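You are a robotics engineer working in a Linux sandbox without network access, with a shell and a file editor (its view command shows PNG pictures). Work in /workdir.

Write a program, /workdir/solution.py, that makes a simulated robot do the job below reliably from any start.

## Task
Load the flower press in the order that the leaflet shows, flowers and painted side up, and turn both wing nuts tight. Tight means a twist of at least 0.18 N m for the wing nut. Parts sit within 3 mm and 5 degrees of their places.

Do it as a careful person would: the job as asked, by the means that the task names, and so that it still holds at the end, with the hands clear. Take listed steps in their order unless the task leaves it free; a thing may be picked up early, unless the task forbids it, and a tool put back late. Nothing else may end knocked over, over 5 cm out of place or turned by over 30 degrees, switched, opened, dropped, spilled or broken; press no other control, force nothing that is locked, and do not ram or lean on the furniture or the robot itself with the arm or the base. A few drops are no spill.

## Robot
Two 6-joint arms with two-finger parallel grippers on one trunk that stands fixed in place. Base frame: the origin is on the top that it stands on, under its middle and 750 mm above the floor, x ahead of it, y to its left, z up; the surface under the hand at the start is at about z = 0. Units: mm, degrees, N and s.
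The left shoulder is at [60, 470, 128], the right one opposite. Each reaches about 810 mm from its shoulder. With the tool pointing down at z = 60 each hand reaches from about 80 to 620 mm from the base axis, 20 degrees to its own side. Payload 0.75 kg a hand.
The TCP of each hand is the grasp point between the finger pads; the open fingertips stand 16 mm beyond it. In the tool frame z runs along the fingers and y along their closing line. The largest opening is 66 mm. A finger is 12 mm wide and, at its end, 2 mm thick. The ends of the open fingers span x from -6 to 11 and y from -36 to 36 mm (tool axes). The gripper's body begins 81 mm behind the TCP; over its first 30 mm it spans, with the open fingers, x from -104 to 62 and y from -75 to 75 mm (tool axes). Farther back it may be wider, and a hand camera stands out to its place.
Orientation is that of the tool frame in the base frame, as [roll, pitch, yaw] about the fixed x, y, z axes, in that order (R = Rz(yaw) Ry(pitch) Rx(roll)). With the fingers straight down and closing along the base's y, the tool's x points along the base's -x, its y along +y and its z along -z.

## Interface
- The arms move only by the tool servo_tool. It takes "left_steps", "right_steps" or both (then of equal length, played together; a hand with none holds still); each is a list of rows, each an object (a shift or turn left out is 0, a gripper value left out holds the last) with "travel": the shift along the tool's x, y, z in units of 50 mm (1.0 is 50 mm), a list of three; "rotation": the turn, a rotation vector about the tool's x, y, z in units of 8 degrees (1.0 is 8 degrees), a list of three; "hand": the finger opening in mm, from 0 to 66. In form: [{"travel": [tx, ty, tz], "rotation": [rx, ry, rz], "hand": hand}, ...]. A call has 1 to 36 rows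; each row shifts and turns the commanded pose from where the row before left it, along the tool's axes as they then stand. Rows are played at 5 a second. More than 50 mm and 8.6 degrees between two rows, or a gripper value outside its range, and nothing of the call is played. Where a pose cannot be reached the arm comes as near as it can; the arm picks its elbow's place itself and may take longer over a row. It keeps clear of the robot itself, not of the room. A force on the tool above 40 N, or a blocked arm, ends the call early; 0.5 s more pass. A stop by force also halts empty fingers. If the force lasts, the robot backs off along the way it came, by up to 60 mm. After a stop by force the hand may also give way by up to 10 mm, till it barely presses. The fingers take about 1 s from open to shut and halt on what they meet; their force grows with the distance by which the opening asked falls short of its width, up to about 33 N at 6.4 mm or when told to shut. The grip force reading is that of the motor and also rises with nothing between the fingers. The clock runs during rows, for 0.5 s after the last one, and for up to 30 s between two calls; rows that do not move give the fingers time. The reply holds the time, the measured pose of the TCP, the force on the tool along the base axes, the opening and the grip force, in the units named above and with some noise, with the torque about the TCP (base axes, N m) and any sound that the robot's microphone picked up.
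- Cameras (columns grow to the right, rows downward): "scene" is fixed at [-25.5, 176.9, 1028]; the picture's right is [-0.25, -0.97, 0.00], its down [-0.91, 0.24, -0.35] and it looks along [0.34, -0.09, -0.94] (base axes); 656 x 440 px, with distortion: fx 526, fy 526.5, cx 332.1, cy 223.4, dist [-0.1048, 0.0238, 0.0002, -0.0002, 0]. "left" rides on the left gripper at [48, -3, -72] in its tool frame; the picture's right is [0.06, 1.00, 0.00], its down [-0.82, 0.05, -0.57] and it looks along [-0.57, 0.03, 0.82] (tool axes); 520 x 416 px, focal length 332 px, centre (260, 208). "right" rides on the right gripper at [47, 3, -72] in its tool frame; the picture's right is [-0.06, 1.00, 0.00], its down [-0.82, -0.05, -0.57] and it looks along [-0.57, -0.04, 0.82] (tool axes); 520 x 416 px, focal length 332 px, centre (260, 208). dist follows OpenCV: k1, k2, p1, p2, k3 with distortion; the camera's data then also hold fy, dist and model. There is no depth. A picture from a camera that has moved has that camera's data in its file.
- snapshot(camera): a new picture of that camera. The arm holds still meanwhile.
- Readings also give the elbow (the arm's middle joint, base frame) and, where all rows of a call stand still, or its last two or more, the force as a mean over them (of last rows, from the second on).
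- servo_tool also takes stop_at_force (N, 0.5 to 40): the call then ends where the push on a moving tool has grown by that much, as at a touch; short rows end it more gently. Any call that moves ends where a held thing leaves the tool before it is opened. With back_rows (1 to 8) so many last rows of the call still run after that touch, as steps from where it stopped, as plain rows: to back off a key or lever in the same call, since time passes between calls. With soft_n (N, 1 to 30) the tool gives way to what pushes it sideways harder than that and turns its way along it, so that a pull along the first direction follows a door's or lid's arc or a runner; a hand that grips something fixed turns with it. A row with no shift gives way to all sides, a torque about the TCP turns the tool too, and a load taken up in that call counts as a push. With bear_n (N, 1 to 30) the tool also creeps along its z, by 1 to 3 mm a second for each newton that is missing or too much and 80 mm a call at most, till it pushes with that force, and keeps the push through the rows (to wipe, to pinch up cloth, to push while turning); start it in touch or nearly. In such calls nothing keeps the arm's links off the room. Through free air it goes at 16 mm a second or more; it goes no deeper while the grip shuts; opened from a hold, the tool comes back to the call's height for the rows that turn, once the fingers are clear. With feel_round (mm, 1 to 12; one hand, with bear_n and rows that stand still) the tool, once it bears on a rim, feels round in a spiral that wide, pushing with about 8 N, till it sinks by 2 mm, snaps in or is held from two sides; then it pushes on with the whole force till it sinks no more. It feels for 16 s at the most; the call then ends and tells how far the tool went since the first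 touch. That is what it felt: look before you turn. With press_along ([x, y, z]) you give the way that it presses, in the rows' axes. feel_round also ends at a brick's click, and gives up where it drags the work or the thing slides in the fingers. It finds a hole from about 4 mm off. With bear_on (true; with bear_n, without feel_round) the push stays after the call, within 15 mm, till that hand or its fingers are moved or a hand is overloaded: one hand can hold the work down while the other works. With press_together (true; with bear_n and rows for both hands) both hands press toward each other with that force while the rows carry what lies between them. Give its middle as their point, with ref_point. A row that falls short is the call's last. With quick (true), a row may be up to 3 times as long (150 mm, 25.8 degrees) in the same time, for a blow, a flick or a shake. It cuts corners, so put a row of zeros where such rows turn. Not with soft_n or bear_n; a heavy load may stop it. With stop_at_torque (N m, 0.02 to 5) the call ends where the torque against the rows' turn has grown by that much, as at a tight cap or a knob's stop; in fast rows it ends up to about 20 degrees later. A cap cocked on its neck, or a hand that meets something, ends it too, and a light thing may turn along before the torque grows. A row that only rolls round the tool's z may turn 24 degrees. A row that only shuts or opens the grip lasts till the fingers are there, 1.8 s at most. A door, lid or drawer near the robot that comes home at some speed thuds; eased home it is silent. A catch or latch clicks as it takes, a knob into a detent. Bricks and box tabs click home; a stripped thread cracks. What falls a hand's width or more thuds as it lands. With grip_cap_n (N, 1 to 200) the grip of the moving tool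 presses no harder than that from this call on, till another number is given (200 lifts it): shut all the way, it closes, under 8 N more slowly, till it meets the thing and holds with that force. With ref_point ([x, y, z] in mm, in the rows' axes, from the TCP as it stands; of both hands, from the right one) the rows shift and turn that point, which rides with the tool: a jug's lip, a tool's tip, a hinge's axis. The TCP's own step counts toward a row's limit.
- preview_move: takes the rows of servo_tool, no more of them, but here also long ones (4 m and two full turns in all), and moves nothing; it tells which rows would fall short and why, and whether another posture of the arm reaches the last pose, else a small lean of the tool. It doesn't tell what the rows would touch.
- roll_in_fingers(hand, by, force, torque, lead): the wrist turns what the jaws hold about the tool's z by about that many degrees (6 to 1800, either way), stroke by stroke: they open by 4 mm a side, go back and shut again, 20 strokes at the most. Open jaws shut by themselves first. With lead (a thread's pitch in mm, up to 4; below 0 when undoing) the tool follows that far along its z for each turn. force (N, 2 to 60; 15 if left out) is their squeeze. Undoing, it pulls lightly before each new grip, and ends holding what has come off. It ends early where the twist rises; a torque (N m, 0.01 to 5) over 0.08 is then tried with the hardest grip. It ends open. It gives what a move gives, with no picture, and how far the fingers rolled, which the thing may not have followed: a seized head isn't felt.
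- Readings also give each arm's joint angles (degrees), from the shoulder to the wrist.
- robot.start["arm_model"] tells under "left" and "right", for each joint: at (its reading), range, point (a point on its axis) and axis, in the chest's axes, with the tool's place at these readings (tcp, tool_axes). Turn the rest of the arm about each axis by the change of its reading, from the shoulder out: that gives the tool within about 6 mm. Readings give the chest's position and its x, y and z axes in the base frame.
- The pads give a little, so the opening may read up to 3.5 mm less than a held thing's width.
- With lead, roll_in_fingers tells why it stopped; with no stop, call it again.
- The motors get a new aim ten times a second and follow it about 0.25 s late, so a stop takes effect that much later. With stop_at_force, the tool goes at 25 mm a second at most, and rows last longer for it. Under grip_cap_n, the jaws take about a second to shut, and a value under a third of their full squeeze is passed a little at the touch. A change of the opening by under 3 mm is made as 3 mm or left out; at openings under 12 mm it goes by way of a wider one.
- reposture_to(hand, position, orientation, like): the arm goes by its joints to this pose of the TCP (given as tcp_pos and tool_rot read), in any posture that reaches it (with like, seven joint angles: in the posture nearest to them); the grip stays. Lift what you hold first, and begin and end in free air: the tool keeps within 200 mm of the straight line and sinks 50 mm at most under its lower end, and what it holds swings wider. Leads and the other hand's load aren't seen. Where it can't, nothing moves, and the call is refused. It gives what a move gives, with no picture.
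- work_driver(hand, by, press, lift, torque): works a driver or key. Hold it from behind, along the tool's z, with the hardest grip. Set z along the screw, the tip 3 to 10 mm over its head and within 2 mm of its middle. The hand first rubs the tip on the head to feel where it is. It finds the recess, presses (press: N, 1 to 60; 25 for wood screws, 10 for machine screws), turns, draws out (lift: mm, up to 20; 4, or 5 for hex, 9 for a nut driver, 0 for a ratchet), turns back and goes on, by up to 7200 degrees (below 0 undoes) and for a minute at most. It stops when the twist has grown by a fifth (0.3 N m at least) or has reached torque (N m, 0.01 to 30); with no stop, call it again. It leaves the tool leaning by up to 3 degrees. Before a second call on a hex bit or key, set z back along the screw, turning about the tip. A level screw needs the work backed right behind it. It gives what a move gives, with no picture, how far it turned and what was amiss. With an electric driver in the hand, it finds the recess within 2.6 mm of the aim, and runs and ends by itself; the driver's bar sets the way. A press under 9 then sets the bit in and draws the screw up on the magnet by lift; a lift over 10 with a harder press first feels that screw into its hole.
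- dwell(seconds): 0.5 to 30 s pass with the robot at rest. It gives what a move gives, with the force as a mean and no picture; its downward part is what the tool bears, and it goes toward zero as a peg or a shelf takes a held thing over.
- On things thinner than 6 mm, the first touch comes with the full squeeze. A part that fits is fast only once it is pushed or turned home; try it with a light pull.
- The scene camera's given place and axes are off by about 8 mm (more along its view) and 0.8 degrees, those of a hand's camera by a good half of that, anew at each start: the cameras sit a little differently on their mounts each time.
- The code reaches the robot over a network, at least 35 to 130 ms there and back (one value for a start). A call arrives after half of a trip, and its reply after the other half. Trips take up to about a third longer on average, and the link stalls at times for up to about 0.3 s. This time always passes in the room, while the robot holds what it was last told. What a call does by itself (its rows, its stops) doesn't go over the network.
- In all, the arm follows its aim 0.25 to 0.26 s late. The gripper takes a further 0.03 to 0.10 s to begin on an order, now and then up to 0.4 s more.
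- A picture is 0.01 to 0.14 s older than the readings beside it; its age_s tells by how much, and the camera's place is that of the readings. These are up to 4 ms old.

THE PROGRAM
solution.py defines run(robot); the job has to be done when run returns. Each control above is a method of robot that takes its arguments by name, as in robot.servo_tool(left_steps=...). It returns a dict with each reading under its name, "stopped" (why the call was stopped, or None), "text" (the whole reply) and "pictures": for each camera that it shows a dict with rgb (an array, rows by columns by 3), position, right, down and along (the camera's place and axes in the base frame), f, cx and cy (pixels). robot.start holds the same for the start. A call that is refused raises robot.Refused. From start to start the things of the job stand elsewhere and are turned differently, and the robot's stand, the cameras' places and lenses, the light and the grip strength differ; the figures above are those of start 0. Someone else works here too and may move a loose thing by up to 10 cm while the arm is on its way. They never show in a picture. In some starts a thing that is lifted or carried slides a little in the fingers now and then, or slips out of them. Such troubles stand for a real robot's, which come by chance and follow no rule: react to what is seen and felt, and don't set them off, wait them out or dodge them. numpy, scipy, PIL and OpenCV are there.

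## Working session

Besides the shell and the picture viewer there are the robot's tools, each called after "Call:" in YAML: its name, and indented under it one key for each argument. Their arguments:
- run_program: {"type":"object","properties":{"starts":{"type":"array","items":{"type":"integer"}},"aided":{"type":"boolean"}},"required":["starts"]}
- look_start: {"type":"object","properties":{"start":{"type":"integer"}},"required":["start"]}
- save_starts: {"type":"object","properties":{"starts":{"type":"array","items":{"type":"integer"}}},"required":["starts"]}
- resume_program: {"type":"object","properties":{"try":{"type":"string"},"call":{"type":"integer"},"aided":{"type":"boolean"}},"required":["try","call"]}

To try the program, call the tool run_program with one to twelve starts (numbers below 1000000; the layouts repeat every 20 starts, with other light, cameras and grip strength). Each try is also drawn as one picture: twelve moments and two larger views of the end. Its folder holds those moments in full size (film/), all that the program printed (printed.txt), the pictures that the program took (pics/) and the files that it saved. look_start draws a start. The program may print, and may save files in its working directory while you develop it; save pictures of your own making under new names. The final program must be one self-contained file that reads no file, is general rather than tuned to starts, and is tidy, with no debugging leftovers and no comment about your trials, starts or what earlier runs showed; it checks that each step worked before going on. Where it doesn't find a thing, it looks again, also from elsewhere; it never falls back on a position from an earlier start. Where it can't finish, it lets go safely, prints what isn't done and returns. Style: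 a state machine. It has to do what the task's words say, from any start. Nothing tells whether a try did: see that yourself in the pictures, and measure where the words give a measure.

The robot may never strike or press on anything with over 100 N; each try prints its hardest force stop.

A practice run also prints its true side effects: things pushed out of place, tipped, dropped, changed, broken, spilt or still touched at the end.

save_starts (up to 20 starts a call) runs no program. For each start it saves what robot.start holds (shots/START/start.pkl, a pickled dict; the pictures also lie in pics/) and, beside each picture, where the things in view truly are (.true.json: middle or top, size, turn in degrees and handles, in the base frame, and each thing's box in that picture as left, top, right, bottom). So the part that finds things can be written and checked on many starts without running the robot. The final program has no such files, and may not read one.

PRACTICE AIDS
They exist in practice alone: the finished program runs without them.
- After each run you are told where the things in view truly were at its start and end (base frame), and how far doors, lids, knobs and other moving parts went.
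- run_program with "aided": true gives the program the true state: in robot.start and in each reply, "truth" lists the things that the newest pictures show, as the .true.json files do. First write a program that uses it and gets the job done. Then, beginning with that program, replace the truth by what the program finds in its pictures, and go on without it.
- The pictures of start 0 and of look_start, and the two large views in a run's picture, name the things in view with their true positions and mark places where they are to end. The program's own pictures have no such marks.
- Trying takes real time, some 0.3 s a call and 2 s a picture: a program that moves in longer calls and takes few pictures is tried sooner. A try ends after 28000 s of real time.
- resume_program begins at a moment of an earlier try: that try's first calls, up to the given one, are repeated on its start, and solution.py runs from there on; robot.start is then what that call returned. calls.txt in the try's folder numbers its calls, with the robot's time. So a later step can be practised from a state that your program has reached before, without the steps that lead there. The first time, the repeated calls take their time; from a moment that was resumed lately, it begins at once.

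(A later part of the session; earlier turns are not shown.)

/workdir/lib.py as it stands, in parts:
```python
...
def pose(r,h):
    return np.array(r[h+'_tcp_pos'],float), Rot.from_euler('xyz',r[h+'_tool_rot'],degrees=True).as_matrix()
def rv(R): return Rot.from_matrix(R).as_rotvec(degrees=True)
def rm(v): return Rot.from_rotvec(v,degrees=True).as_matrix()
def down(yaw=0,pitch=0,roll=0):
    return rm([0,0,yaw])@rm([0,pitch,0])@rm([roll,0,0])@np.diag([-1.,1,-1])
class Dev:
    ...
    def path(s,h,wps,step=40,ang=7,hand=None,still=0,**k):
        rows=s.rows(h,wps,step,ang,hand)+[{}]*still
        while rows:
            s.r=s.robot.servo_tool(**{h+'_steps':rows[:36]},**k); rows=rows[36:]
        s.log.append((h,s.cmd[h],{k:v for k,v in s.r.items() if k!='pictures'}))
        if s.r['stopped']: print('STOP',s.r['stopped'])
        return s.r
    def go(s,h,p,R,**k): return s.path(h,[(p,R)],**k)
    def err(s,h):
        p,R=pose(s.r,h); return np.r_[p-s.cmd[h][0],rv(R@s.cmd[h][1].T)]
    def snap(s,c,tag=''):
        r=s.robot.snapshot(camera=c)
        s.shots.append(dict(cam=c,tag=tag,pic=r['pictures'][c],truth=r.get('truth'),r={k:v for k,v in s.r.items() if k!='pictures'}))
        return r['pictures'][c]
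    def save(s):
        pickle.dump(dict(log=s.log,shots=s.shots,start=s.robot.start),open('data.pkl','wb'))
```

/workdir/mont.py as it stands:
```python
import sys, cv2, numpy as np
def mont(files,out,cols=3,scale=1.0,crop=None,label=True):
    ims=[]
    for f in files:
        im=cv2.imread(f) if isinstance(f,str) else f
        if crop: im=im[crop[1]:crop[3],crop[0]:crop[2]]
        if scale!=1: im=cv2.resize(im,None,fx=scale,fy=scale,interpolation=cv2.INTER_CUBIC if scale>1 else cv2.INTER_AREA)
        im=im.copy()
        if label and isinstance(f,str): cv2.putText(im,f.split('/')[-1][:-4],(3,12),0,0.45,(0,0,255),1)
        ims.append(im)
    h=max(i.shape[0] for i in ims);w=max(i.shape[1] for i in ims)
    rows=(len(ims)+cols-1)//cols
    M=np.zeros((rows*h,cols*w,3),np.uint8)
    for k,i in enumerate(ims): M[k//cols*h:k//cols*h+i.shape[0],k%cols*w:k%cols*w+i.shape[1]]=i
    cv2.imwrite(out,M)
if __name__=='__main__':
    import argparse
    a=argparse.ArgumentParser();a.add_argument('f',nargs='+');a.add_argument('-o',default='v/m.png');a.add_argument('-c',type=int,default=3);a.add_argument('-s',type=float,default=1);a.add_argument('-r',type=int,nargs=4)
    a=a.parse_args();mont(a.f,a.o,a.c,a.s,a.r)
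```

```bash
cd /workdir; cat >> lib.py <<'EOF'
J=[0,1,3,4,5,6]
class Kin:
    def __init__(s,start,h):
        m=start['arm_model'][h]; c=np.array([0,0,128.])
        s.q0=np.array(m['at'])[J]; s.pt=np.array(m['point'])[J]+c; s.ax=np.array(m['axis'])[J]
        s.ax/=np.linalg.norm(s.ax,axis=1)[:,None]
        s.p0=np.array(m['tcp'])+c; s.R0=Rot.from_matrix(np.array(m['tool_axes']).T).as_matrix()
    def fk(s,q,jac=False):
        R=np.eye(3);t=np.zeros(3);A=[];Pt=[]
        for i in range(6):
            A.append(R@s.ax[i]);Pt.append(R@s.pt[i]+t)
            Ri=rm(s.ax[i]*(q[i]-s.q0[i])); t=t+R@(s.pt[i]-Ri@s.pt[i]); R=R@Ri
        p=R@s.p0+t
        if jac:
            A=np.array(A);Pt=np.array(Pt)
            return p,R@s.R0,np.vstack([np.cross(A,p-Pt).T*np.pi/180,A.T]),A,Pt
        return p,R@s.R0
    def ik(s,p,R,q):
        q=np.array(q,float)
        for i in range(30):
            pc,Rc,Jm,_,_=s.fk(q,True); e=np.r_[p-pc,rv(R@Rc.T)]
            d=np.linalg.solve(Jm,e); q+=d*min(1,20/max(abs(d).max(),1e-9))
            if abs(d).max()<1e-5: break
        return q
EOF
python3 -c "
from lib import *
d=pickle.load(open('runs/003_start0/data.pkl','rb'))
K=Kin(d['start'],'right')
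q=K.q0
prev=None
for i,(h,cmd,r) in enumerate(d['log'][:53]):
    qr=np.array(r['right_joint angles'])[J]
    qm=K.ik(*pose(r,h),qr); qc=K.ik(*cmd,qr)
    if prev is None: prev=qm; print(qm,qr, K.fk(qr)[0],pose(r,h)[0])
    print(i,'move',qm-prev,' lag',qc-qm); prev=qm
"
```

```text
[59.67 24.73 75.67 -0.03 79.93 59.33] [59.7 24.7 75.7  0.  79.9 59.4] [299.   -61.17 121.77] [299.3 -61.3 121.7]
0 move [0. 0. 0. 0. 0. 0.]  lag [-0.02  0.15  0.1   0.07 -0.55  0.27]
1 move [ 0.01  0.02 -0.05 -0.04 -0.11  0.12]  lag [-0.04  0.13  0.14  0.1  -0.44  0.15]
2 move [ 0.01  0.   -0.01 -0.04 -0.13  0.01]  lag [-0.15  0.23 -0.02  0.14 -0.25  0.03]
3 move [-0.    0.03 -0.03 -0.   -0.   -0.  ]  lag [-0.25  0.3  -0.15  0.14 -0.18 -0.07]
4 move [-0.13 -0.01  0.02 -0.   -0.01 -0.03]  lag [-0.22  0.42 -0.34  0.14 -0.11 -0.15]
5 move [-0.03 -0.04  0.04  0.05 -0.09 -0.04]  lag [-0.3   0.56 -0.55  0.09  0.04 -0.21]
6 move [-0.26  0.1  -0.2  -0.04 -0.04 -0.26]  lag [-0.24  0.67 -0.69  0.12  0.21 -0.16]
7 move [-0.26  0.51 -0.93  0.    0.41 -0.26]  lag [-0.18  0.37 -0.11  0.12 -0.07 -0.1 ]
8 move [-0.    0.03 -0.05  0.    0.02 -0.  ]  lag [-0.08  0.23  0.11  0.12 -0.15  0.  ]
9 move [-0.01  0.01 -0.    0.   -0.01 -0.01]  lag [ 0.04  0.11  0.29  0.12 -0.21  0.12]
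10 move [ 0.02 -0.04  0.12 -0.   -0.08  0.02]  lag [ 0.11  0.04  0.34  0.12 -0.19  0.19]
11 move [ 0.07 -0.04  0.11 -0.   -0.08  0.07]  lag [ 0.15 -0.03  0.39  0.12 -0.18  0.23]
12 move [ 0.21  0.08  0.11 -0.07  0.12  0.23]  lag [ 0.14 -0.31  0.62  0.19 -0.43  0.21]
13 move [ 0.24 -0.01  0.57  0.07 -0.28  0.22]  lag [ 0.11 -0.5   0.39  0.12 -0.28  0.19]
14 move [ 0.21 -0.02  0.4  -0.01 -0.16  0.21]  lag [ 0.11 -0.69  0.32  0.13 -0.24  0.19]
15 move [ 0.24  0.04  0.09 -0.05 -0.04  0.15]  lag [ 0.08 -0.94  0.56  0.18 -0.32  0.24]
16 move [ 0.17 -0.03  0.48 -0.01 -0.23  0.18]  lag [ 0.11 -1.11  0.4   0.19 -0.22  0.28]
17 move [ 0.18 -0.06  0.18  0.   -0.12  0.18]  lag [ 0.15 -1.24  0.54  0.19 -0.22  0.31]
18 move [-0.65 -0.05 -0.53 -0.01 -0.01 -0.44]  lag [-0.05 -0.39 -0.23  0.21  0.27 -0.09]
19 move [ 0.   -0.   -0.35  0.01  0.13 -0.  ]  lag [ 0.01 -0.21 -0.17  0.19  0.26 -0.02]
20 move [-0.02  0.05 -0.5   0.05  0.37 -0.04]  lag [ 0.1  -0.08  0.05  0.14 -0.01  0.07]
21 move [ 0.04 -0.01 -0.26 -0.04  0.13 -0.06]  lag [ 0.12  0.11  0.02  0.18 -0.03  0.19]
22 move [-0.    0.15 -0.28  0.05  0.05 -0.01]  lag [0.18 0.13 0.01 0.12 0.04 0.26]
23 move [ 0.19  0.14 -0.24 -0.09  0.05  0.21]  lag [ 0.11  0.36 -0.33  0.21  0.21  0.17]
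24 move [ 0.07  0.46 -0.72  0.09  0.32  0.06]  lag [ 0.15  0.26 -0.19  0.12  0.12  0.23]
25 move [-0.  0. -0.  0.  0. -0.]  lag [0.09 0.08 0.1  0.12 0.   0.17]
26 move [ 0.03  0.04 -0.03 -0.05  0.07 -0.07]  lag [ 0.01 -0.14  0.42  0.18 -0.18  0.18]
27 move [ 0.02 -0.03  0.29 -0.01 -0.05  0.03]  lag [-0.07 -0.3   0.42  0.19 -0.25  0.09]
28 move [-0.   -0.06  0.39 -0.01 -0.11  0.1 ]  lag [-0.13 -0.41  0.32  0.2  -0.25 -0.07]
29 move [-0.04  0.1   0.34  0.02 -0.08 -0.04]  lag [-0.21 -0.87  0.56  0.18 -0.39 -0.14]
30 move [-0.18 -0.13  0.97  0.02 -0.48 -0.18]  lag [-0.15 -1.1   0.16  0.16 -0.12 -0.08]
31 move [-0.01 -0.27  0.56 -0.   -0.29 -0.01]  lag [-0.27 -1.18  0.16  0.16 -0.05 -0.2 ]
32 move [-0.19 -0.24  0.29 -0.   -0.05 -0.19]  lag [-0.21 -1.29  0.43  0.17 -0.21 -0.14]
33 move [-0.16 -0.41  0.65 -0.   -0.24 -0.16]  lag [-0.17 -1.22  0.34  0.17 -0.18 -0.11]
34 move [-0.02 -0.33  0.34 -0.   -0.01 -0.02]  lag [-0.28 -1.24  0.55  0.17 -0.38 -0.21]
35 move [ 0.18 -0.08 -1.34 -0.01  0.25  0.18]  lag [ 0.04  0.23 -0.33  0.18  0.2   0.1 ]
36 move [ 0.01  0.12 -0.51  0.    0.38  0.01]  lag [ 0.03  0.07  0.04  0.18 -0.01  0.1 ]
37 move [ 0.02 -0.02 -0.15 -0.05  0.25  0.03]  lag [ 0.01  0.05  0.05  0.23 -0.09  0.07]
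38 move [-0.04 -0.02 -0.01  0.09  0.08 -0.05]  lag [ 0.05  0.03 -0.07  0.14  0.    0.12]
39 move [ 0.03 -0.01 -0.05 -0.05  0.14  0.04]  lag [ 0.02  0.   -0.16  0.19  0.03  0.08]
40 move [-0.01 -0.02 -0.05  0.04  0.2  -0.01]  lag [ 0.03 -0.05 -0.38  0.15  0.18  0.1 ]
41 move [ 0.03  0.02 -0.12 -0.05  0.19  0.03]  lag [ 0.   -0.13 -0.54  0.21  0.33  0.07]
42 move [ 0.03  0.04 -0.26 -0.04  0.08  0.04]  lag [-0.03 -0.14 -0.14  0.24  0.08  0.03]
43 move [-0.02 -0.05  0.06  0.05 -0.1  -0.02]  lag [-0.02 -0.06 -0.06  0.19 -0.    0.05]
44 move [ 0.   -0.   -0.01  0.    0.02 -0.  ]  lag [-0.02 -0.02  0.09  0.19 -0.19  0.05]
45 move [ 0.01  0.02 -0.03  0.    0.01  0.01]  lag [-0.02 -0.    0.25  0.19 -0.37  0.04]
46 move [-0.01  0.02  0.06 -0.02 -0.45 -0.01]  lag [-0.01  0.05  0.46  0.21 -0.27  0.05]
47 move [ 0.02  0.03  0.15 -0.04 -0.31  0.03]  lag [-0.03  0.1   0.58  0.25 -0.3   0.03]
48 move [-0.03  0.    0.35  0.09 -0.3  -0.04]  lag [ 0.    0.18  0.49  0.16 -0.35  0.07]
49 move [ 0.02  0.03  0.05 -0.04 -0.22  0.03]  lag [-0.02  0.22  0.71  0.2  -0.47  0.04]
50 move [-0.01  0.01  0.6  -0.   -0.61 -0.01]  lag [-0.01  0.29  0.36  0.2  -0.2   0.05]
51 move [ 0.03  0.12 -0.04 -0.   -0.08  0.03]  lag [-0.04  0.26  0.65  0.2  -0.45  0.02]
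52 move [ 0.   -0.11  0.   -0.03  0.56  0.01]  lag [-0.05  0.04 -0.38  0.23  0.35  0.01]
```

```bash
cd /workdir; cat > solution.py <<'EOF'
import sys; sys.path.insert(0,'/workdir')
from lib import *
def run(robot):
    D=Dev(robot); h='right'; K=Kin(robot.start,h)
    out=open('out.txt','w')
    def pr(*a): print(*a,file=out,flush=True)
    P=np.array([300,-60,120.]);R=down()
    D.go(h,P,R,still=3)
    def qm(): return K.ik(*pose(D.r,h),np.array(D.r[h+'_joint angles'])[J])
    mid=np.array([0,-0.4,0,0,0,0])
    for j,amps in [(0,[.2,.3,.35,.4,.5,.6,.8]),(1,[.6,.9,1.1,1.3,1.5,1.8,2.2]),(2,[.5,.7,.8,.9,1,1.2,1.5]),(3,[.2,.3,.4,.5,.6,.8,1]),(4,[.3,.5,.6,.7,.8,1,1.3]),(5,[.2,.3,.4,.5,.6,.8,1])]:
        for sg in (1,-1):
            res=[]
            for a in amps:
                q=qm();p=pose(D.r,h)[0]; c=q+mid; e=np.eye(6)[j]*a*sg
                D.path(h,[K.fk(c),K.fk(c+e),K.fk(c)],still=0)
                res.append((qm()-q,np.linalg.norm(pose(D.r,h)[0]-p)))
            pr('joint',j,'sg',sg,'amps',amps,'moved',np.array([r[0][j] for r in res]),'mm',np.array([r[1] for r in res]))
    rng=np.random.default_rng(0)
    q0=K.ik(P,R,qm())
    for n in (2,5):
      for k in range(6):
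        D.go(h,P+rng.normal(size=3)*10,R)
        dq=np.array([1,-2,-2,1,2,1.])
        D.path(h,[K.fk(q0+dq*1.6)]+[K.fk(q0+dq*(1-i/n)) for i in range(n+1)]); pr('approach',n,D.err(h),q0-qm())
      D.path(h,[(P,R)],still=20); pr('wait',D.err(h),q0-qm())
    D.save()
EOF
```

```text
(no output)
```

Call:
run_program:
  starts: [0]
  aided: true

```text
start 0: the program ran to its end; ended at 145 s after 111 calls; force stops 0; side effects: none; picture: runs/004_start0/film.png
truly, at the start (base frame, mm): flower press base middle [343.0, -36.0, 41.0], turned 4.0 degrees; corrugated card middle [241.0, 291.0, 16.0], turned -84.0 degrees; lavender blotter middle [395.0, -220.0, 16.0], turned -91.0 degrees; corrugated card middle [315.0, 297.0, 16.0], turned -85.0 degrees; fern blotter middle [245.0, -220.0, 16.0], turned -90.0 degrees; corrugated card middle [391.0, 304.0, 16.0], turned -86.0 degrees; daisy blotter middle [319.0, -220.0, 16.0], turned -89.0 degrees; corrugated card middle [464.0, 310.0, 16.0], turned -87.0 degrees; painted top board middle [469.0, -220.0, 19.0], turned -90.0 degrees; bobbin spacer middle [344.0, 447.0, 12.0], turned -91.0 degrees; washer middle [247.0, -350.0, 15.0], turned -90.0 degrees; bobbin spacer middle [390.0, 429.0, 12.0], turned 105.0 degrees; washer middle [302.0, -350.0, 15.0], turned -90.0 degrees; wing nut middle [356.0, -377.0, 12.0], turned -28.0 degrees; wing nut middle [549.0, -217.0, 6.0], turned 83.0 degrees; blotter tray middle [357.0, -255.0, 9.0], turned -90.0 degrees
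truly, at the end (base frame, mm): flower press base middle [343.0, -36.0, 41.0], turned 4.0 degrees; corrugated card middle [241.0, 291.0, 16.0], turned -84.0 degrees; lavender blotter middle [395.0, -220.0, 16.0], turned -91.0 degrees; corrugated card middle [315.0, 297.0, 16.0], turned -85.0 degrees; fern blotter middle [245.0, -220.0, 16.0], turned -90.0 degrees; corrugated card middle [391.0, 304.0, 16.0], turned -86.0 degrees; daisy blotter middle [319.0, -220.0, 16.0], turned -89.0 degrees; corrugated card middle [464.0, 310.0, 16.0], turned -87.0 degrees; painted top board middle [469.0, -220.0, 19.0], turned -90.0 degrees; bobbin spacer middle [344.0, 447.0, 12.0], turned -91.0 degrees; washer middle [247.0, -350.0, 15.0], turned -90.0 degrees; bobbin spacer middle [390.0, 429.0, 12.0], turned 105.0 degrees; washer middle [302.0, -350.0, 15.0], turned -90.0 degrees; wing nut middle [549.0, -217.0, 6.0], turned 83.0 degrees; blotter tray middle [357.0, -255.0, 9.0], turned -90.0 degrees; card tray middle [350.0, 335.0, 7.0], turned -85.0 degrees
```

```bash
cd /workdir; cat $(ls -d runs/* | tail -1)/out.txt
```

```text
joint 0 sg 1 amps [0.2, 0.3, 0.35, 0.4, 0.5, 0.6, 0.8] moved [-0.02  0.01  0.1   0.12  0.2   0.12  0.24] mm [1.36 0.14 0.55 1.37 1.39 0.99 2.02]
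joint 0 sg -1 amps [0.2, 0.3, 0.35, 0.4, 0.5, 0.6, 0.8] moved [-0.03 -0.04 -0.05 -0.09 -0.17 -0.14 -0.25] mm [0.42 0.37 0.46 0.58 1.44 1.2  2.06]
joint 1 sg 1 amps [0.6, 0.9, 1.1, 1.3, 1.5, 1.8, 2.2] moved [-0.02 -0.03  0.1   0.27  0.36  0.45  0.66] mm [0.46 0.1  0.54 1.68 2.52 3.64 5.1 ]
joint 1 sg -1 amps [0.6, 0.9, 1.1, 1.3, 1.5, 1.8, 2.2] moved [-0.01 -0.07  0.04 -0.32 -0.17 -0.09 -0.75] mm [0.85 0.1  0.57 2.3  1.81 0.89 6.12]
joint 2 sg 1 amps [0.5, 0.7, 0.8, 0.9, 1, 1.2, 1.5] moved [0.07 0.44 0.31 0.02 0.38 0.61 0.43] mm [0.67 2.49 2.44 0.73 2.31 4.12 3.25]
joint 2 sg -1 amps [0.5, 0.7, 0.8, 0.9, 1, 1.2, 1.5] moved [-0.17 -0.07 -0.28 -0.17 -0.11 -0.11 -0.11] mm [1.73 0.51 1.57 1.39 0.54 1.42 1.43]
joint 3 sg 1 amps [0.2, 0.3, 0.4, 0.5, 0.6, 0.8, 1] moved [-0.05  0.    0.    0.14  0.09  0.28  0.23] mm [0.41 0.1  0.1  0.41 0.33 0.81 1.05]
joint 3 sg -1 amps [0.2, 0.3, 0.4, 0.5, 0.6, 0.8, 1] moved [-0.    0.   -0.05 -0.28 -0.28 -0.32 -0.46] mm [0.37 0.   0.68 1.2  0.87 1.33 1.48]
joint 4 sg 1 amps [0.3, 0.5, 0.6, 0.7, 0.8, 1, 1.3] moved [ 0.16  0.14  0.02  0.15 -0.1   0.43  0.45] mm [0.37 1.43 0.57 0.78 1.39 1.49 1.5 ]
joint 4 sg -1 amps [0.3, 0.5, 0.6, 0.7, 0.8, 1, 1.3] moved [ 0.02  0.02 -0.28 -0.41 -0.27 -0.44 -0.47] mm [0.1  0.14 0.57 1.19 0.52 1.15 1.77]
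joint 5 sg 1 amps [0.2, 0.3, 0.4, 0.5, 0.6, 0.8, 1] moved [-0.04  0.05  0.06  0.23  0.19  0.19  0.34] mm [0.55 0.91 0.45 0.54 0.1  0.1  0.1 ]
joint 5 sg -1 amps [0.2, 0.3, 0.4, 0.5, 0.6, 0.8, 1] moved [-0.06  0.04 -0.01  0.01 -0.26 -0.12 -0.29] mm [0.54 1.23 0.14 1.29 0.99 1.2  0.1 ]
approach 2 [-1.4  1.   6.2  0.4 -0.4 -0.1] [-0.27  0.58  0.26  0.15 -0.3  -0.39]
approach 2 [-1.9  0.5  6.4  0.5 -0.3 -0.1] [-0.23  0.76  0.02  0.01 -0.2  -0.33]
approach 2 [ 0.1  0.2  6.3  0.3  0.1 -0. ] [ 0.1   0.33  0.69 -0.24 -0.81  0.14]
approach 2 [-0.4  0.6  6.   0.5  0.  -0. ] [ 0.03  0.46  0.42 -0.26 -0.45  0.07]
approach 2 [ 0.2 -0.1  3.7  0.3 -0.2 -0.3] [ 0.02  0.39  0.09  0.02 -0.12 -0.29]
approach 2 [-2.1  0.6  4.9  0.3 -0.3 -0.1] [-0.3   0.58  0.01  0.11 -0.19 -0.42]
wait [-2.1  0.3  3.6  0.2 -0.3 -0.1] [-0.3   0.53 -0.15  0.16 -0.05 -0.43]
approach 5 [-1.4  1.4  5.1  0.4 -0.1 -0.1] [-0.18  0.37  0.4  -0.12 -0.37 -0.26]
approach 5 [-1.8  0.7  4.7  0.3 -0.1 -0.2] [-0.2   0.46  0.18 -0.06 -0.32 -0.39]
approach 5 [-0.9 -0.   3.8  0.2 -0.2 -0.2] [-0.12  0.43  0.05  0.07 -0.2  -0.34]
approach 5 [-1.2  1.   4.   0.4 -0.  -0.1] [-0.1   0.34  0.22 -0.2  -0.22 -0.17]
approach 5 [-0.8 -0.1  3.9  0.4  0.1 -0.1] [ 0.04  0.46  0.02 -0.29 -0.18 -0.  ]
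approach 5 [-0.4 -1.1  3.5  0.4  0.1 -0.2] [ 0.15  0.58 -0.25 -0.29 -0.03 -0.  ]
wait [-0.2 -1.6  1.7  0.2 -0.  -0.2] [ 0.12  0.49 -0.46 -0.1   0.14 -0.06]
```

```bash
cd /workdir; cat > solution.py <<'EOF'
import sys; sys.path.insert(0,'/workdir')
from lib import *
def run(robot):
    D=Dev(robot); rng=np.random.default_rng(1)
    T={}
    for t in robot.start['truth']: T.setdefault(t['name'],[]).append(np.array(t['centre']))
    base=T['flower press base'][0]; bl=T['daisy blotter'][0]; cards=np.mean(T['corrugated card'],0)
    for h,s,tray in (('right',-1,bl+[30,0,0]),('left',1,cards)):
        o='left' if h=='right' else 'right'
        D.go(o,[250,-s*350,230],down())
        D.go(h,[150,s*170,130],down(0,20))
        for w in (66,52,37,20,10,0,66):
            D.path(h,[],still=0) if False else None
            D.r=robot.servo_tool(**{h+'_steps':[{'hand':w}]+[{}]*3}); D.snap(h,'grip')
        for name,c,n,zs in (('tray',tray,16,(60,170)),('base',base,16,(125,190))):
            D.go(h,[c[0]-40,c[1],190],down())
            for i in range(n):
                yaw=-s*(-70+i*170/n) if name=='tray' else -s*(100-i*170/n)
                R=down(yaw,rng.uniform(0,25),rng.uniform(-10,10))
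                z=rng.uniform(*zs)
                look=R@np.array([-.4,0,.92])
                cam=np.r_[c[:2]+rng.normal(size=2)*12,15]-look/abs(look[2])*(z+60)
                p=cam-R@np.array([48,0,-72.])
                p[2]=max(p[2],zs[0])
                D.go(h,p,R); D.snap(h,name)
        D.go(h,[250,s*350,230],down())
    D.go('right',[330,-60,150],down(0)); 
    D.go('left',[330,190,100],down(-90,-45),hand=66); D.snap('left','other')
    D.go('right',[330,-60,150],down(90)); D.snap('left','other')
    D.go('right',[330,-60,150],down(45)); D.snap('left','other')
    D.save()
EOF
```

```text
(no output)
```

Call:
run_program:
  starts: [0,3,6]
  aided: true

```text
start 0: the program ran to its end; ended at 149 s after 173 calls; force stops 0; side effects: none; picture: runs/005_start0/film.png
truly, at the start (base frame, mm): flower press base middle [343.0, -36.0, 41.0], turned 4.0 degrees; corrugated card middle [241.0, 291.0, 16.0], turned -84.0 degrees; lavender blotter middle [395.0, -220.0, 16.0], turned -91.0 degrees; corrugated card middle [315.0, 297.0, 16.0], turned -85.0 degrees; fern blotter middle [245.0, -220.0, 16.0], turned -90.0 degrees; corrugated card middle [391.0, 304.0, 16.0], turned -86.0 degrees; daisy blotter middle [319.0, -220.0, 16.0], turned -89.0 degrees; corrugated card middle [464.0, 310.0, 16.0], turned -87.0 degrees; painted top board middle [469.0, -220.0, 19.0], turned -90.0 degrees; bobbin spacer middle [344.0, 447.0, 12.0], turned -91.0 degrees; washer middle [247.0, -350.0, 15.0], turned -90.0 degrees; bobbin spacer middle [390.0, 429.0, 12.0], turned 105.0 degrees; washer middle [302.0, -350.0, 15.0], turned -90.0 degrees; wing nut middle [356.0, -377.0, 12.0], turned -28.0 degrees; wing nut middle [549.0, -217.0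, 6.0], turned 83.0 degrees; blotter tray middle [357.0, -255.0, 9.0], turned -90.0 degrees
truly, at the end (base frame, mm): flower press base middle [343.0, -36.0, 41.0], turned 4.0 degrees; corrugated card middle [241.0, 291.0, 16.0], turned -84.0 degrees; lavender blotter middle [395.0, -220.0, 16.0], turned -91.0 degrees; corrugated card middle [315.0, 297.0, 16.0], turned -85.0 degrees; fern blotter middle [245.0, -220.0, 16.0], turned -90.0 degrees; corrugated card middle [391.0, 304.0, 16.0], turned -86.0 degrees; daisy blotter middle [319.0, -220.0, 16.0], turned -89.0 degrees; corrugated card middle [464.0, 310.0, 16.0], turned -87.0 degrees; painted top board middle [469.0, -220.0, 19.0], turned -90.0 degrees; bobbin spacer middle [344.0, 447.0, 12.0], turned -91.0 degrees; washer middle [247.0, -350.0, 15.0], turned -90.0 degrees; bobbin spacer middle [390.0, 429.0, 12.0], turned 105.0 degrees; washer middle [302.0, -350.0, 15.0], turned -90.0 degrees; wing nut middle [356.0, -377.0, 12.0], turned -28.0 degrees; wing nut middle [549.0, -217.0, 6.0], turned 83.0 degrees; card tray middle [350.0, 335.0, 7.0], turned -85.0 degrees

start 3: the program ran to its end; ended at 152 s after 173 calls; force stops 0; side effects: none; picture: runs/005_start3/film.png
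truly, at the start (base frame, mm): flower press base middle [294.0, -68.0, 41.0], turned 74.0 degrees; corrugated card middle [245.0, 220.0, 16.0], turned -89.0 degrees; lavender blotter middle [395.0, -320.0, 16.0], turned -91.0 degrees; corrugated card middle [319.0, 220.0, 16.0], turned -90.0 degrees; fern blotter middle [245.0, -320.0, 16.0], turned -90.0 degrees; corrugated card middle [395.0, 220.0, 16.0], turned -91.0 degrees; daisy blotter middle [319.0, -320.0, 16.0], turned -89.0 degrees; corrugated card middle [469.0, 220.0, 16.0], turned -92.0 degrees; painted top board middle [469.0, -320.0, 19.0], turned -90.0 degrees; bobbin spacer middle [465.0, 400.0, 7.0], turned -47.0 degrees; washer middle [247.0, -450.0, 15.0], turned -90.0 degrees; bobbin spacer middle [386.0, 370.0, 12.0], turned -90.0 degrees; washer middle [302.0, -450.0, 15.0], turned -90.0 degrees; wing nut middle [340.0, -445.0, 12.0], turned 135.0 degrees; wing nut middle [533.0, -335.0, 6.0], turned 9.0 degrees; blotter tray middle [357.0, -355.0, 9.0], turned -90.0 degrees
truly, at the end (base frame, mm): flower press base middle [294.0, -68.0, 41.0], turned 74.0 degrees; corrugated card middle [245.0, 220.0, 16.0], turned -89.0 degrees; lavender blotter middle [395.0, -320.0, 16.0], turned -91.0 degrees; corrugated card middle [319.0, 220.0, 16.0], turned -90.0 degrees; fern blotter middle [245.0, -320.0, 16.0], turned -90.0 degrees; corrugated card middle [395.0, 220.0, 16.0], turned -91.0 degrees; daisy blotter middle [319.0, -320.0, 16.0], turned -89.0 degrees; corrugated card middle [469.0, 220.0, 16.0], turned -92.0 degrees; painted top board middle [469.0, -320.0, 19.0], turned -90.0 degrees; bobbin spacer middle [465.0, 400.0, 7.0], turned -47.0 degrees; bobbin spacer middle [386.0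, 370.0, 12.0], turned -90.0 degrees; washer middle [302.0, -450.0, 15.0], turned -90.0 degrees; wing nut middle [340.0, -445.0, 12.0], turned 135.0 degrees; wing nut middle [533.0, -335.0, 6.0], turned 9.0 degrees; card tray middle [357.0, 255.0, 7.0], turned -90.0 degrees; press leaflet middle [634.0, -38.0, 133.0], turned -89.0 degrees

start 6: the program ran to its end; ended at 154 s after 173 calls; force stops 0; side effects: none; picture: runs/005_start6/film.png
truly, at the start (base frame, mm): flower press base middle [274.0, 21.0, 41.0], turned -9.0 degrees; corrugated card middle [221.0, 338.0, 16.0], turned -90.0 degrees; lavender blotter middle [390.0, -215.0, 16.0], turned -93.0 degrees; corrugated card middle [295.0, 335.0, 16.0], turned -91.0 degrees; fern blotter middle [241.0, -211.0, 16.0], turned -92.0 degrees; corrugated card middle [371.0, 333.0, 16.0], turned -92.0 degrees; daisy blotter middle [315.0, -213.0, 16.0], turned -91.0 degrees; corrugated card middle [445.0, 331.0, 16.0], turned -93.0 degrees; painted top board middle [464.0, -217.0, 19.0], turned -92.0 degrees; bobbin spacer middle [336.0, 476.0, 12.0], turned 67.0 degrees; washer middle [239.0, -341.0, 15.0], turned -92.0 degrees; bobbin spacer middle [379.0, 490.0, 12.0], turned 179.0 degrees; washer middle [294.0, -342.0, 15.0], turned -92.0 degrees; wing nut middle [369.0, -342.0, 15.0], turned -12.0 degrees; wing nut middle [556.0, -272.0, 6.0], turned -34.0 degrees; blotter tray middle [352.0, -249.0, 9.0], turned -92.0 degrees
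truly, at the end (base frame, mm): flower press base middle [274.0, 21.0, 41.0], turned -9.0 degrees; corrugated card middle [221.0, 338.0, 16.0], turned -90.0 degrees; lavender blotter middle [390.0, -215.0, 16.0], turned -93.0 degrees; corrugated card middle [295.0, 335.0, 16.0], turned -91.0 degrees; fern blotter middle [241.0, -211.0, 16.0], turned -92.0 degrees; corrugated card middle [371.0, 333.0, 16.0], turned -92.0 degrees; daisy blotter middle [315.0, -213.0, 16.0], turned -91.0 degrees; corrugated card middle [445.0, 331.0, 16.0], turned -93.0 degrees; painted top board middle [464.0, -217.0, 19.0], turned -92.0 degrees; washer middle [239.0, -341.0, 15.0], turned -92.0 degrees; bobbin spacer middle [379.0, 490.0, 12.0], turned 179.0 degrees; washer middle [294.0, -342.0, 15.0], turned -92.0 degrees; wing nut middle [369.0, -342.0, 15.0], turned -12.0 degrees; wing nut middle [556.0, -272.0, 6.0], turned -34.0 degrees; card tray middle [334.0, 369.0, 7.0], turned -92.0 degrees; blotter tray middle [352.0, -249.0, 9.0], turned -92.0 degrees
```

```bash
cd /workdir; python3 -c "
from lib import *
from mont import mont
import cv2
d=pickle.load(open('runs/005_start6/data.pkl','rb'))
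S=d['shots']
g=[s for s in S if s['tag']=='grip' and s['cam']=='right']
print([s['r']['right_gripper_width'] for s in g])
mont([s['pic']['rgb'][...,::-1] for s in g[:6]+S[-3:]],'v/m.png',3)
"
```

```text
[65.9, 52.0, 37.0, 20.0, 9.9, 0.0, 65.9]
```

View /workdir/v/m.png

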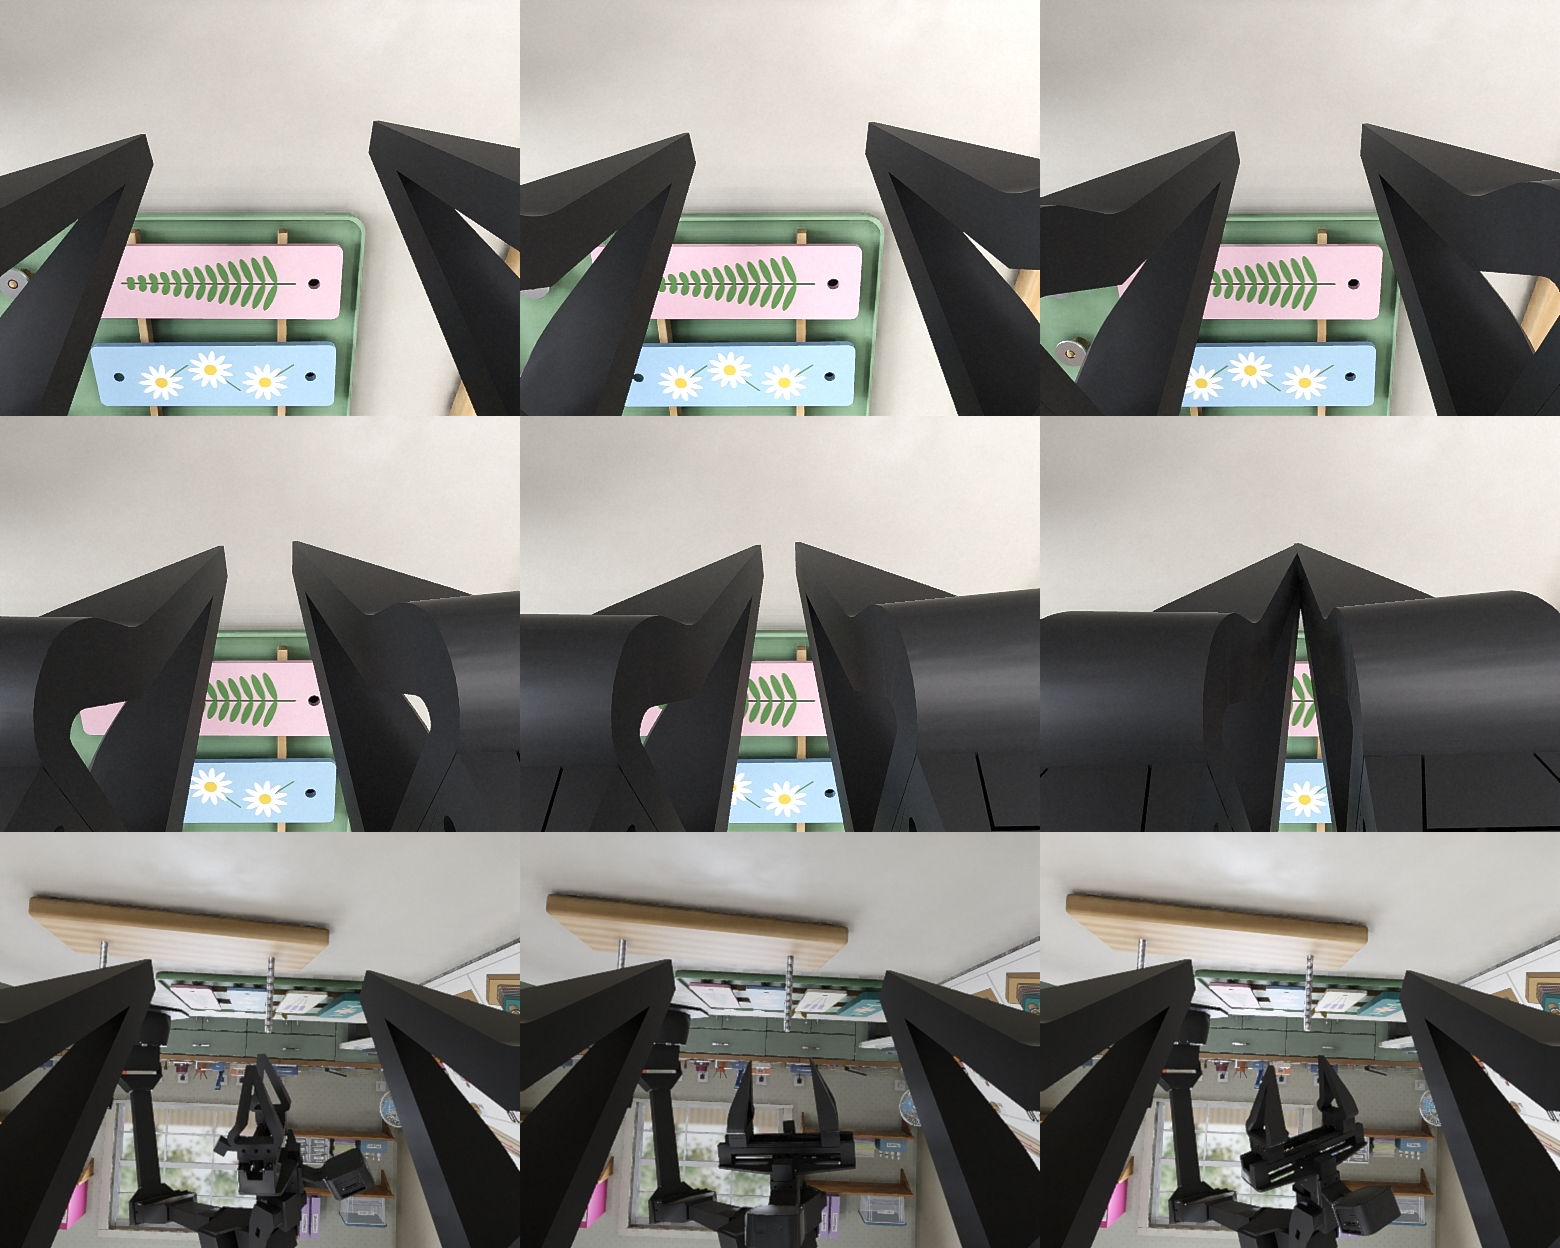

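```bash
cd /workdir; cat > fing.py <<'EOF'
from lib import *
import cv2
from scipy.ndimage import map_coordinates
from scipy.optimize import least_squares
def camtool(pic,r,h):
    p,R=pose(r,h); Rc=np.array([pic['right'],pic['down'],pic['along']]).T
    return R.T@(pic['position']-p), R.T@Rc
def corners(rgb):
    g=rgb.astype(np.float32).max(2)
    m=(cv2.GaussianBlur(g,(0,0),1)<115).astype(np.uint8)
    n,l=cv2.connectedComponents(m); out=[]
    for side,x0 in((-1,60),(1,470)):
        k=np.bincount(l[380:,:130].ravel() if side<0 else l[380:,390:].ravel())[1:].argmax()+1
        ys,xs=np.nonzero(l==k); i=np.argmax(-side*xs*0.45-ys)
        out.append((xs[i],ys[i]))
    return out
if __name__=='__main__':
  ims=[]
  for st in (0,3,6):
    d=pickle.load(open(f'runs/005_start{st}/data.pkl','rb'))
    for h in('right','left'):
        g=[s for s in d['shots'] if s['tag']=='grip' and s['cam']==h]
        cs=[camtool(s['pic'],s['r'],h) for s in d['shots'] if s['cam']==h]
        print(h,np.mean([c[0] for c in cs],0),np.std([c[0] for c in cs],0),np.round(Rot.from_matrix([c[1] for c in cs]).mean().as_rotvec(degrees=True),3).tolist())
        print([corners(s['pic']['rgb']) for s in g[:4]].__repr__().replace('np.int64',''))
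        if st==6:
          for s in (g[0],g[3]):
            for x,y in corners(s['pic']['rgb']): ims.append(cv2.resize((255*(s['pic']['rgb'][y-15:y+65,x-40:x+40,::-1]/255)**.6).astype(np.uint8),None,fx=4,fy=4,interpolation=cv2.INTER_CUBIC))
  from mont import mont; mont(ims,'v/m.png',4)
EOF
python3 fing.py; python3 -c "
from lib import *
import cv2
from mont import mont
d=pickle.load(open('runs/005_start6/data.pkl','rb'))
mont([cv2.resize((255*(s['pic']['rgb'][200:400,180:390,::-1]/255)**.55).astype(np.uint8),None,fx=2.6,fy=2.6,interpolation=cv2.INTER_CUBIC) for s in d['shots'][-3:-1]],'v/l.png',2)"
```

```text
right [ 47.42   3.05 -71.08] [0.32 0.27 0.51] [-26.805, -28.518, 90.22]
[[((165), (148)), ((393), (135))], [((187), (146)), ((368), (136))], [((213), (145)), ((343), (137))], [((241), (143)), ((314), (139))]]
left [ 47.61  -2.75 -72.58] [0.35 0.35 0.32] [-28.019, -26.462, 83.637]
[[((121), (128)), ((401), (144))], [((150), (129)), ((373), (142))], [((183), (131)), ((341), (141))], [((218), (133)), ((306), (139))]]
right [ 47.23   2.75 -71.27] [0.33 0.37 0.35] [-26.876, -28.488, 90.277]
[[((162), (164)), ((374), (153))], [((184), (163)), ((352), (154))], [((207), (162)), ((327), (156))], [((233), (160)), ((300), (157))]]
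left [ 47.49  -3.03 -72.54] [0.49 0.36 0.4 ] [-28.049, -26.392, 83.704]
[[((139), (143)), ((179), (233))], [((164), (144)), ((181), (231))], [((518), (232)), ((0), (212))], [((304), (152)), ((0), (240))]]
right [ 47.47   2.6  -71.18] [0.4  0.31 0.39] [-26.85, -28.457, 90.175]
[[((144), (135)), ((374), (122))], [((168), (134)), ((349), (123))], [((193), (132)), ((325), (124))], [((222), (131)), ((293), (126))]]
left [ 47.71  -2.97 -72.62] [0.52 0.32 0.35] [-28.036, -26.407, 83.583]
[[((148), (127)), ((367), (139))], [((172), (129)), ((345), (138))], [((197), (130)), ((320), (137))], [((223), (131)), ((294), (135))]]
```

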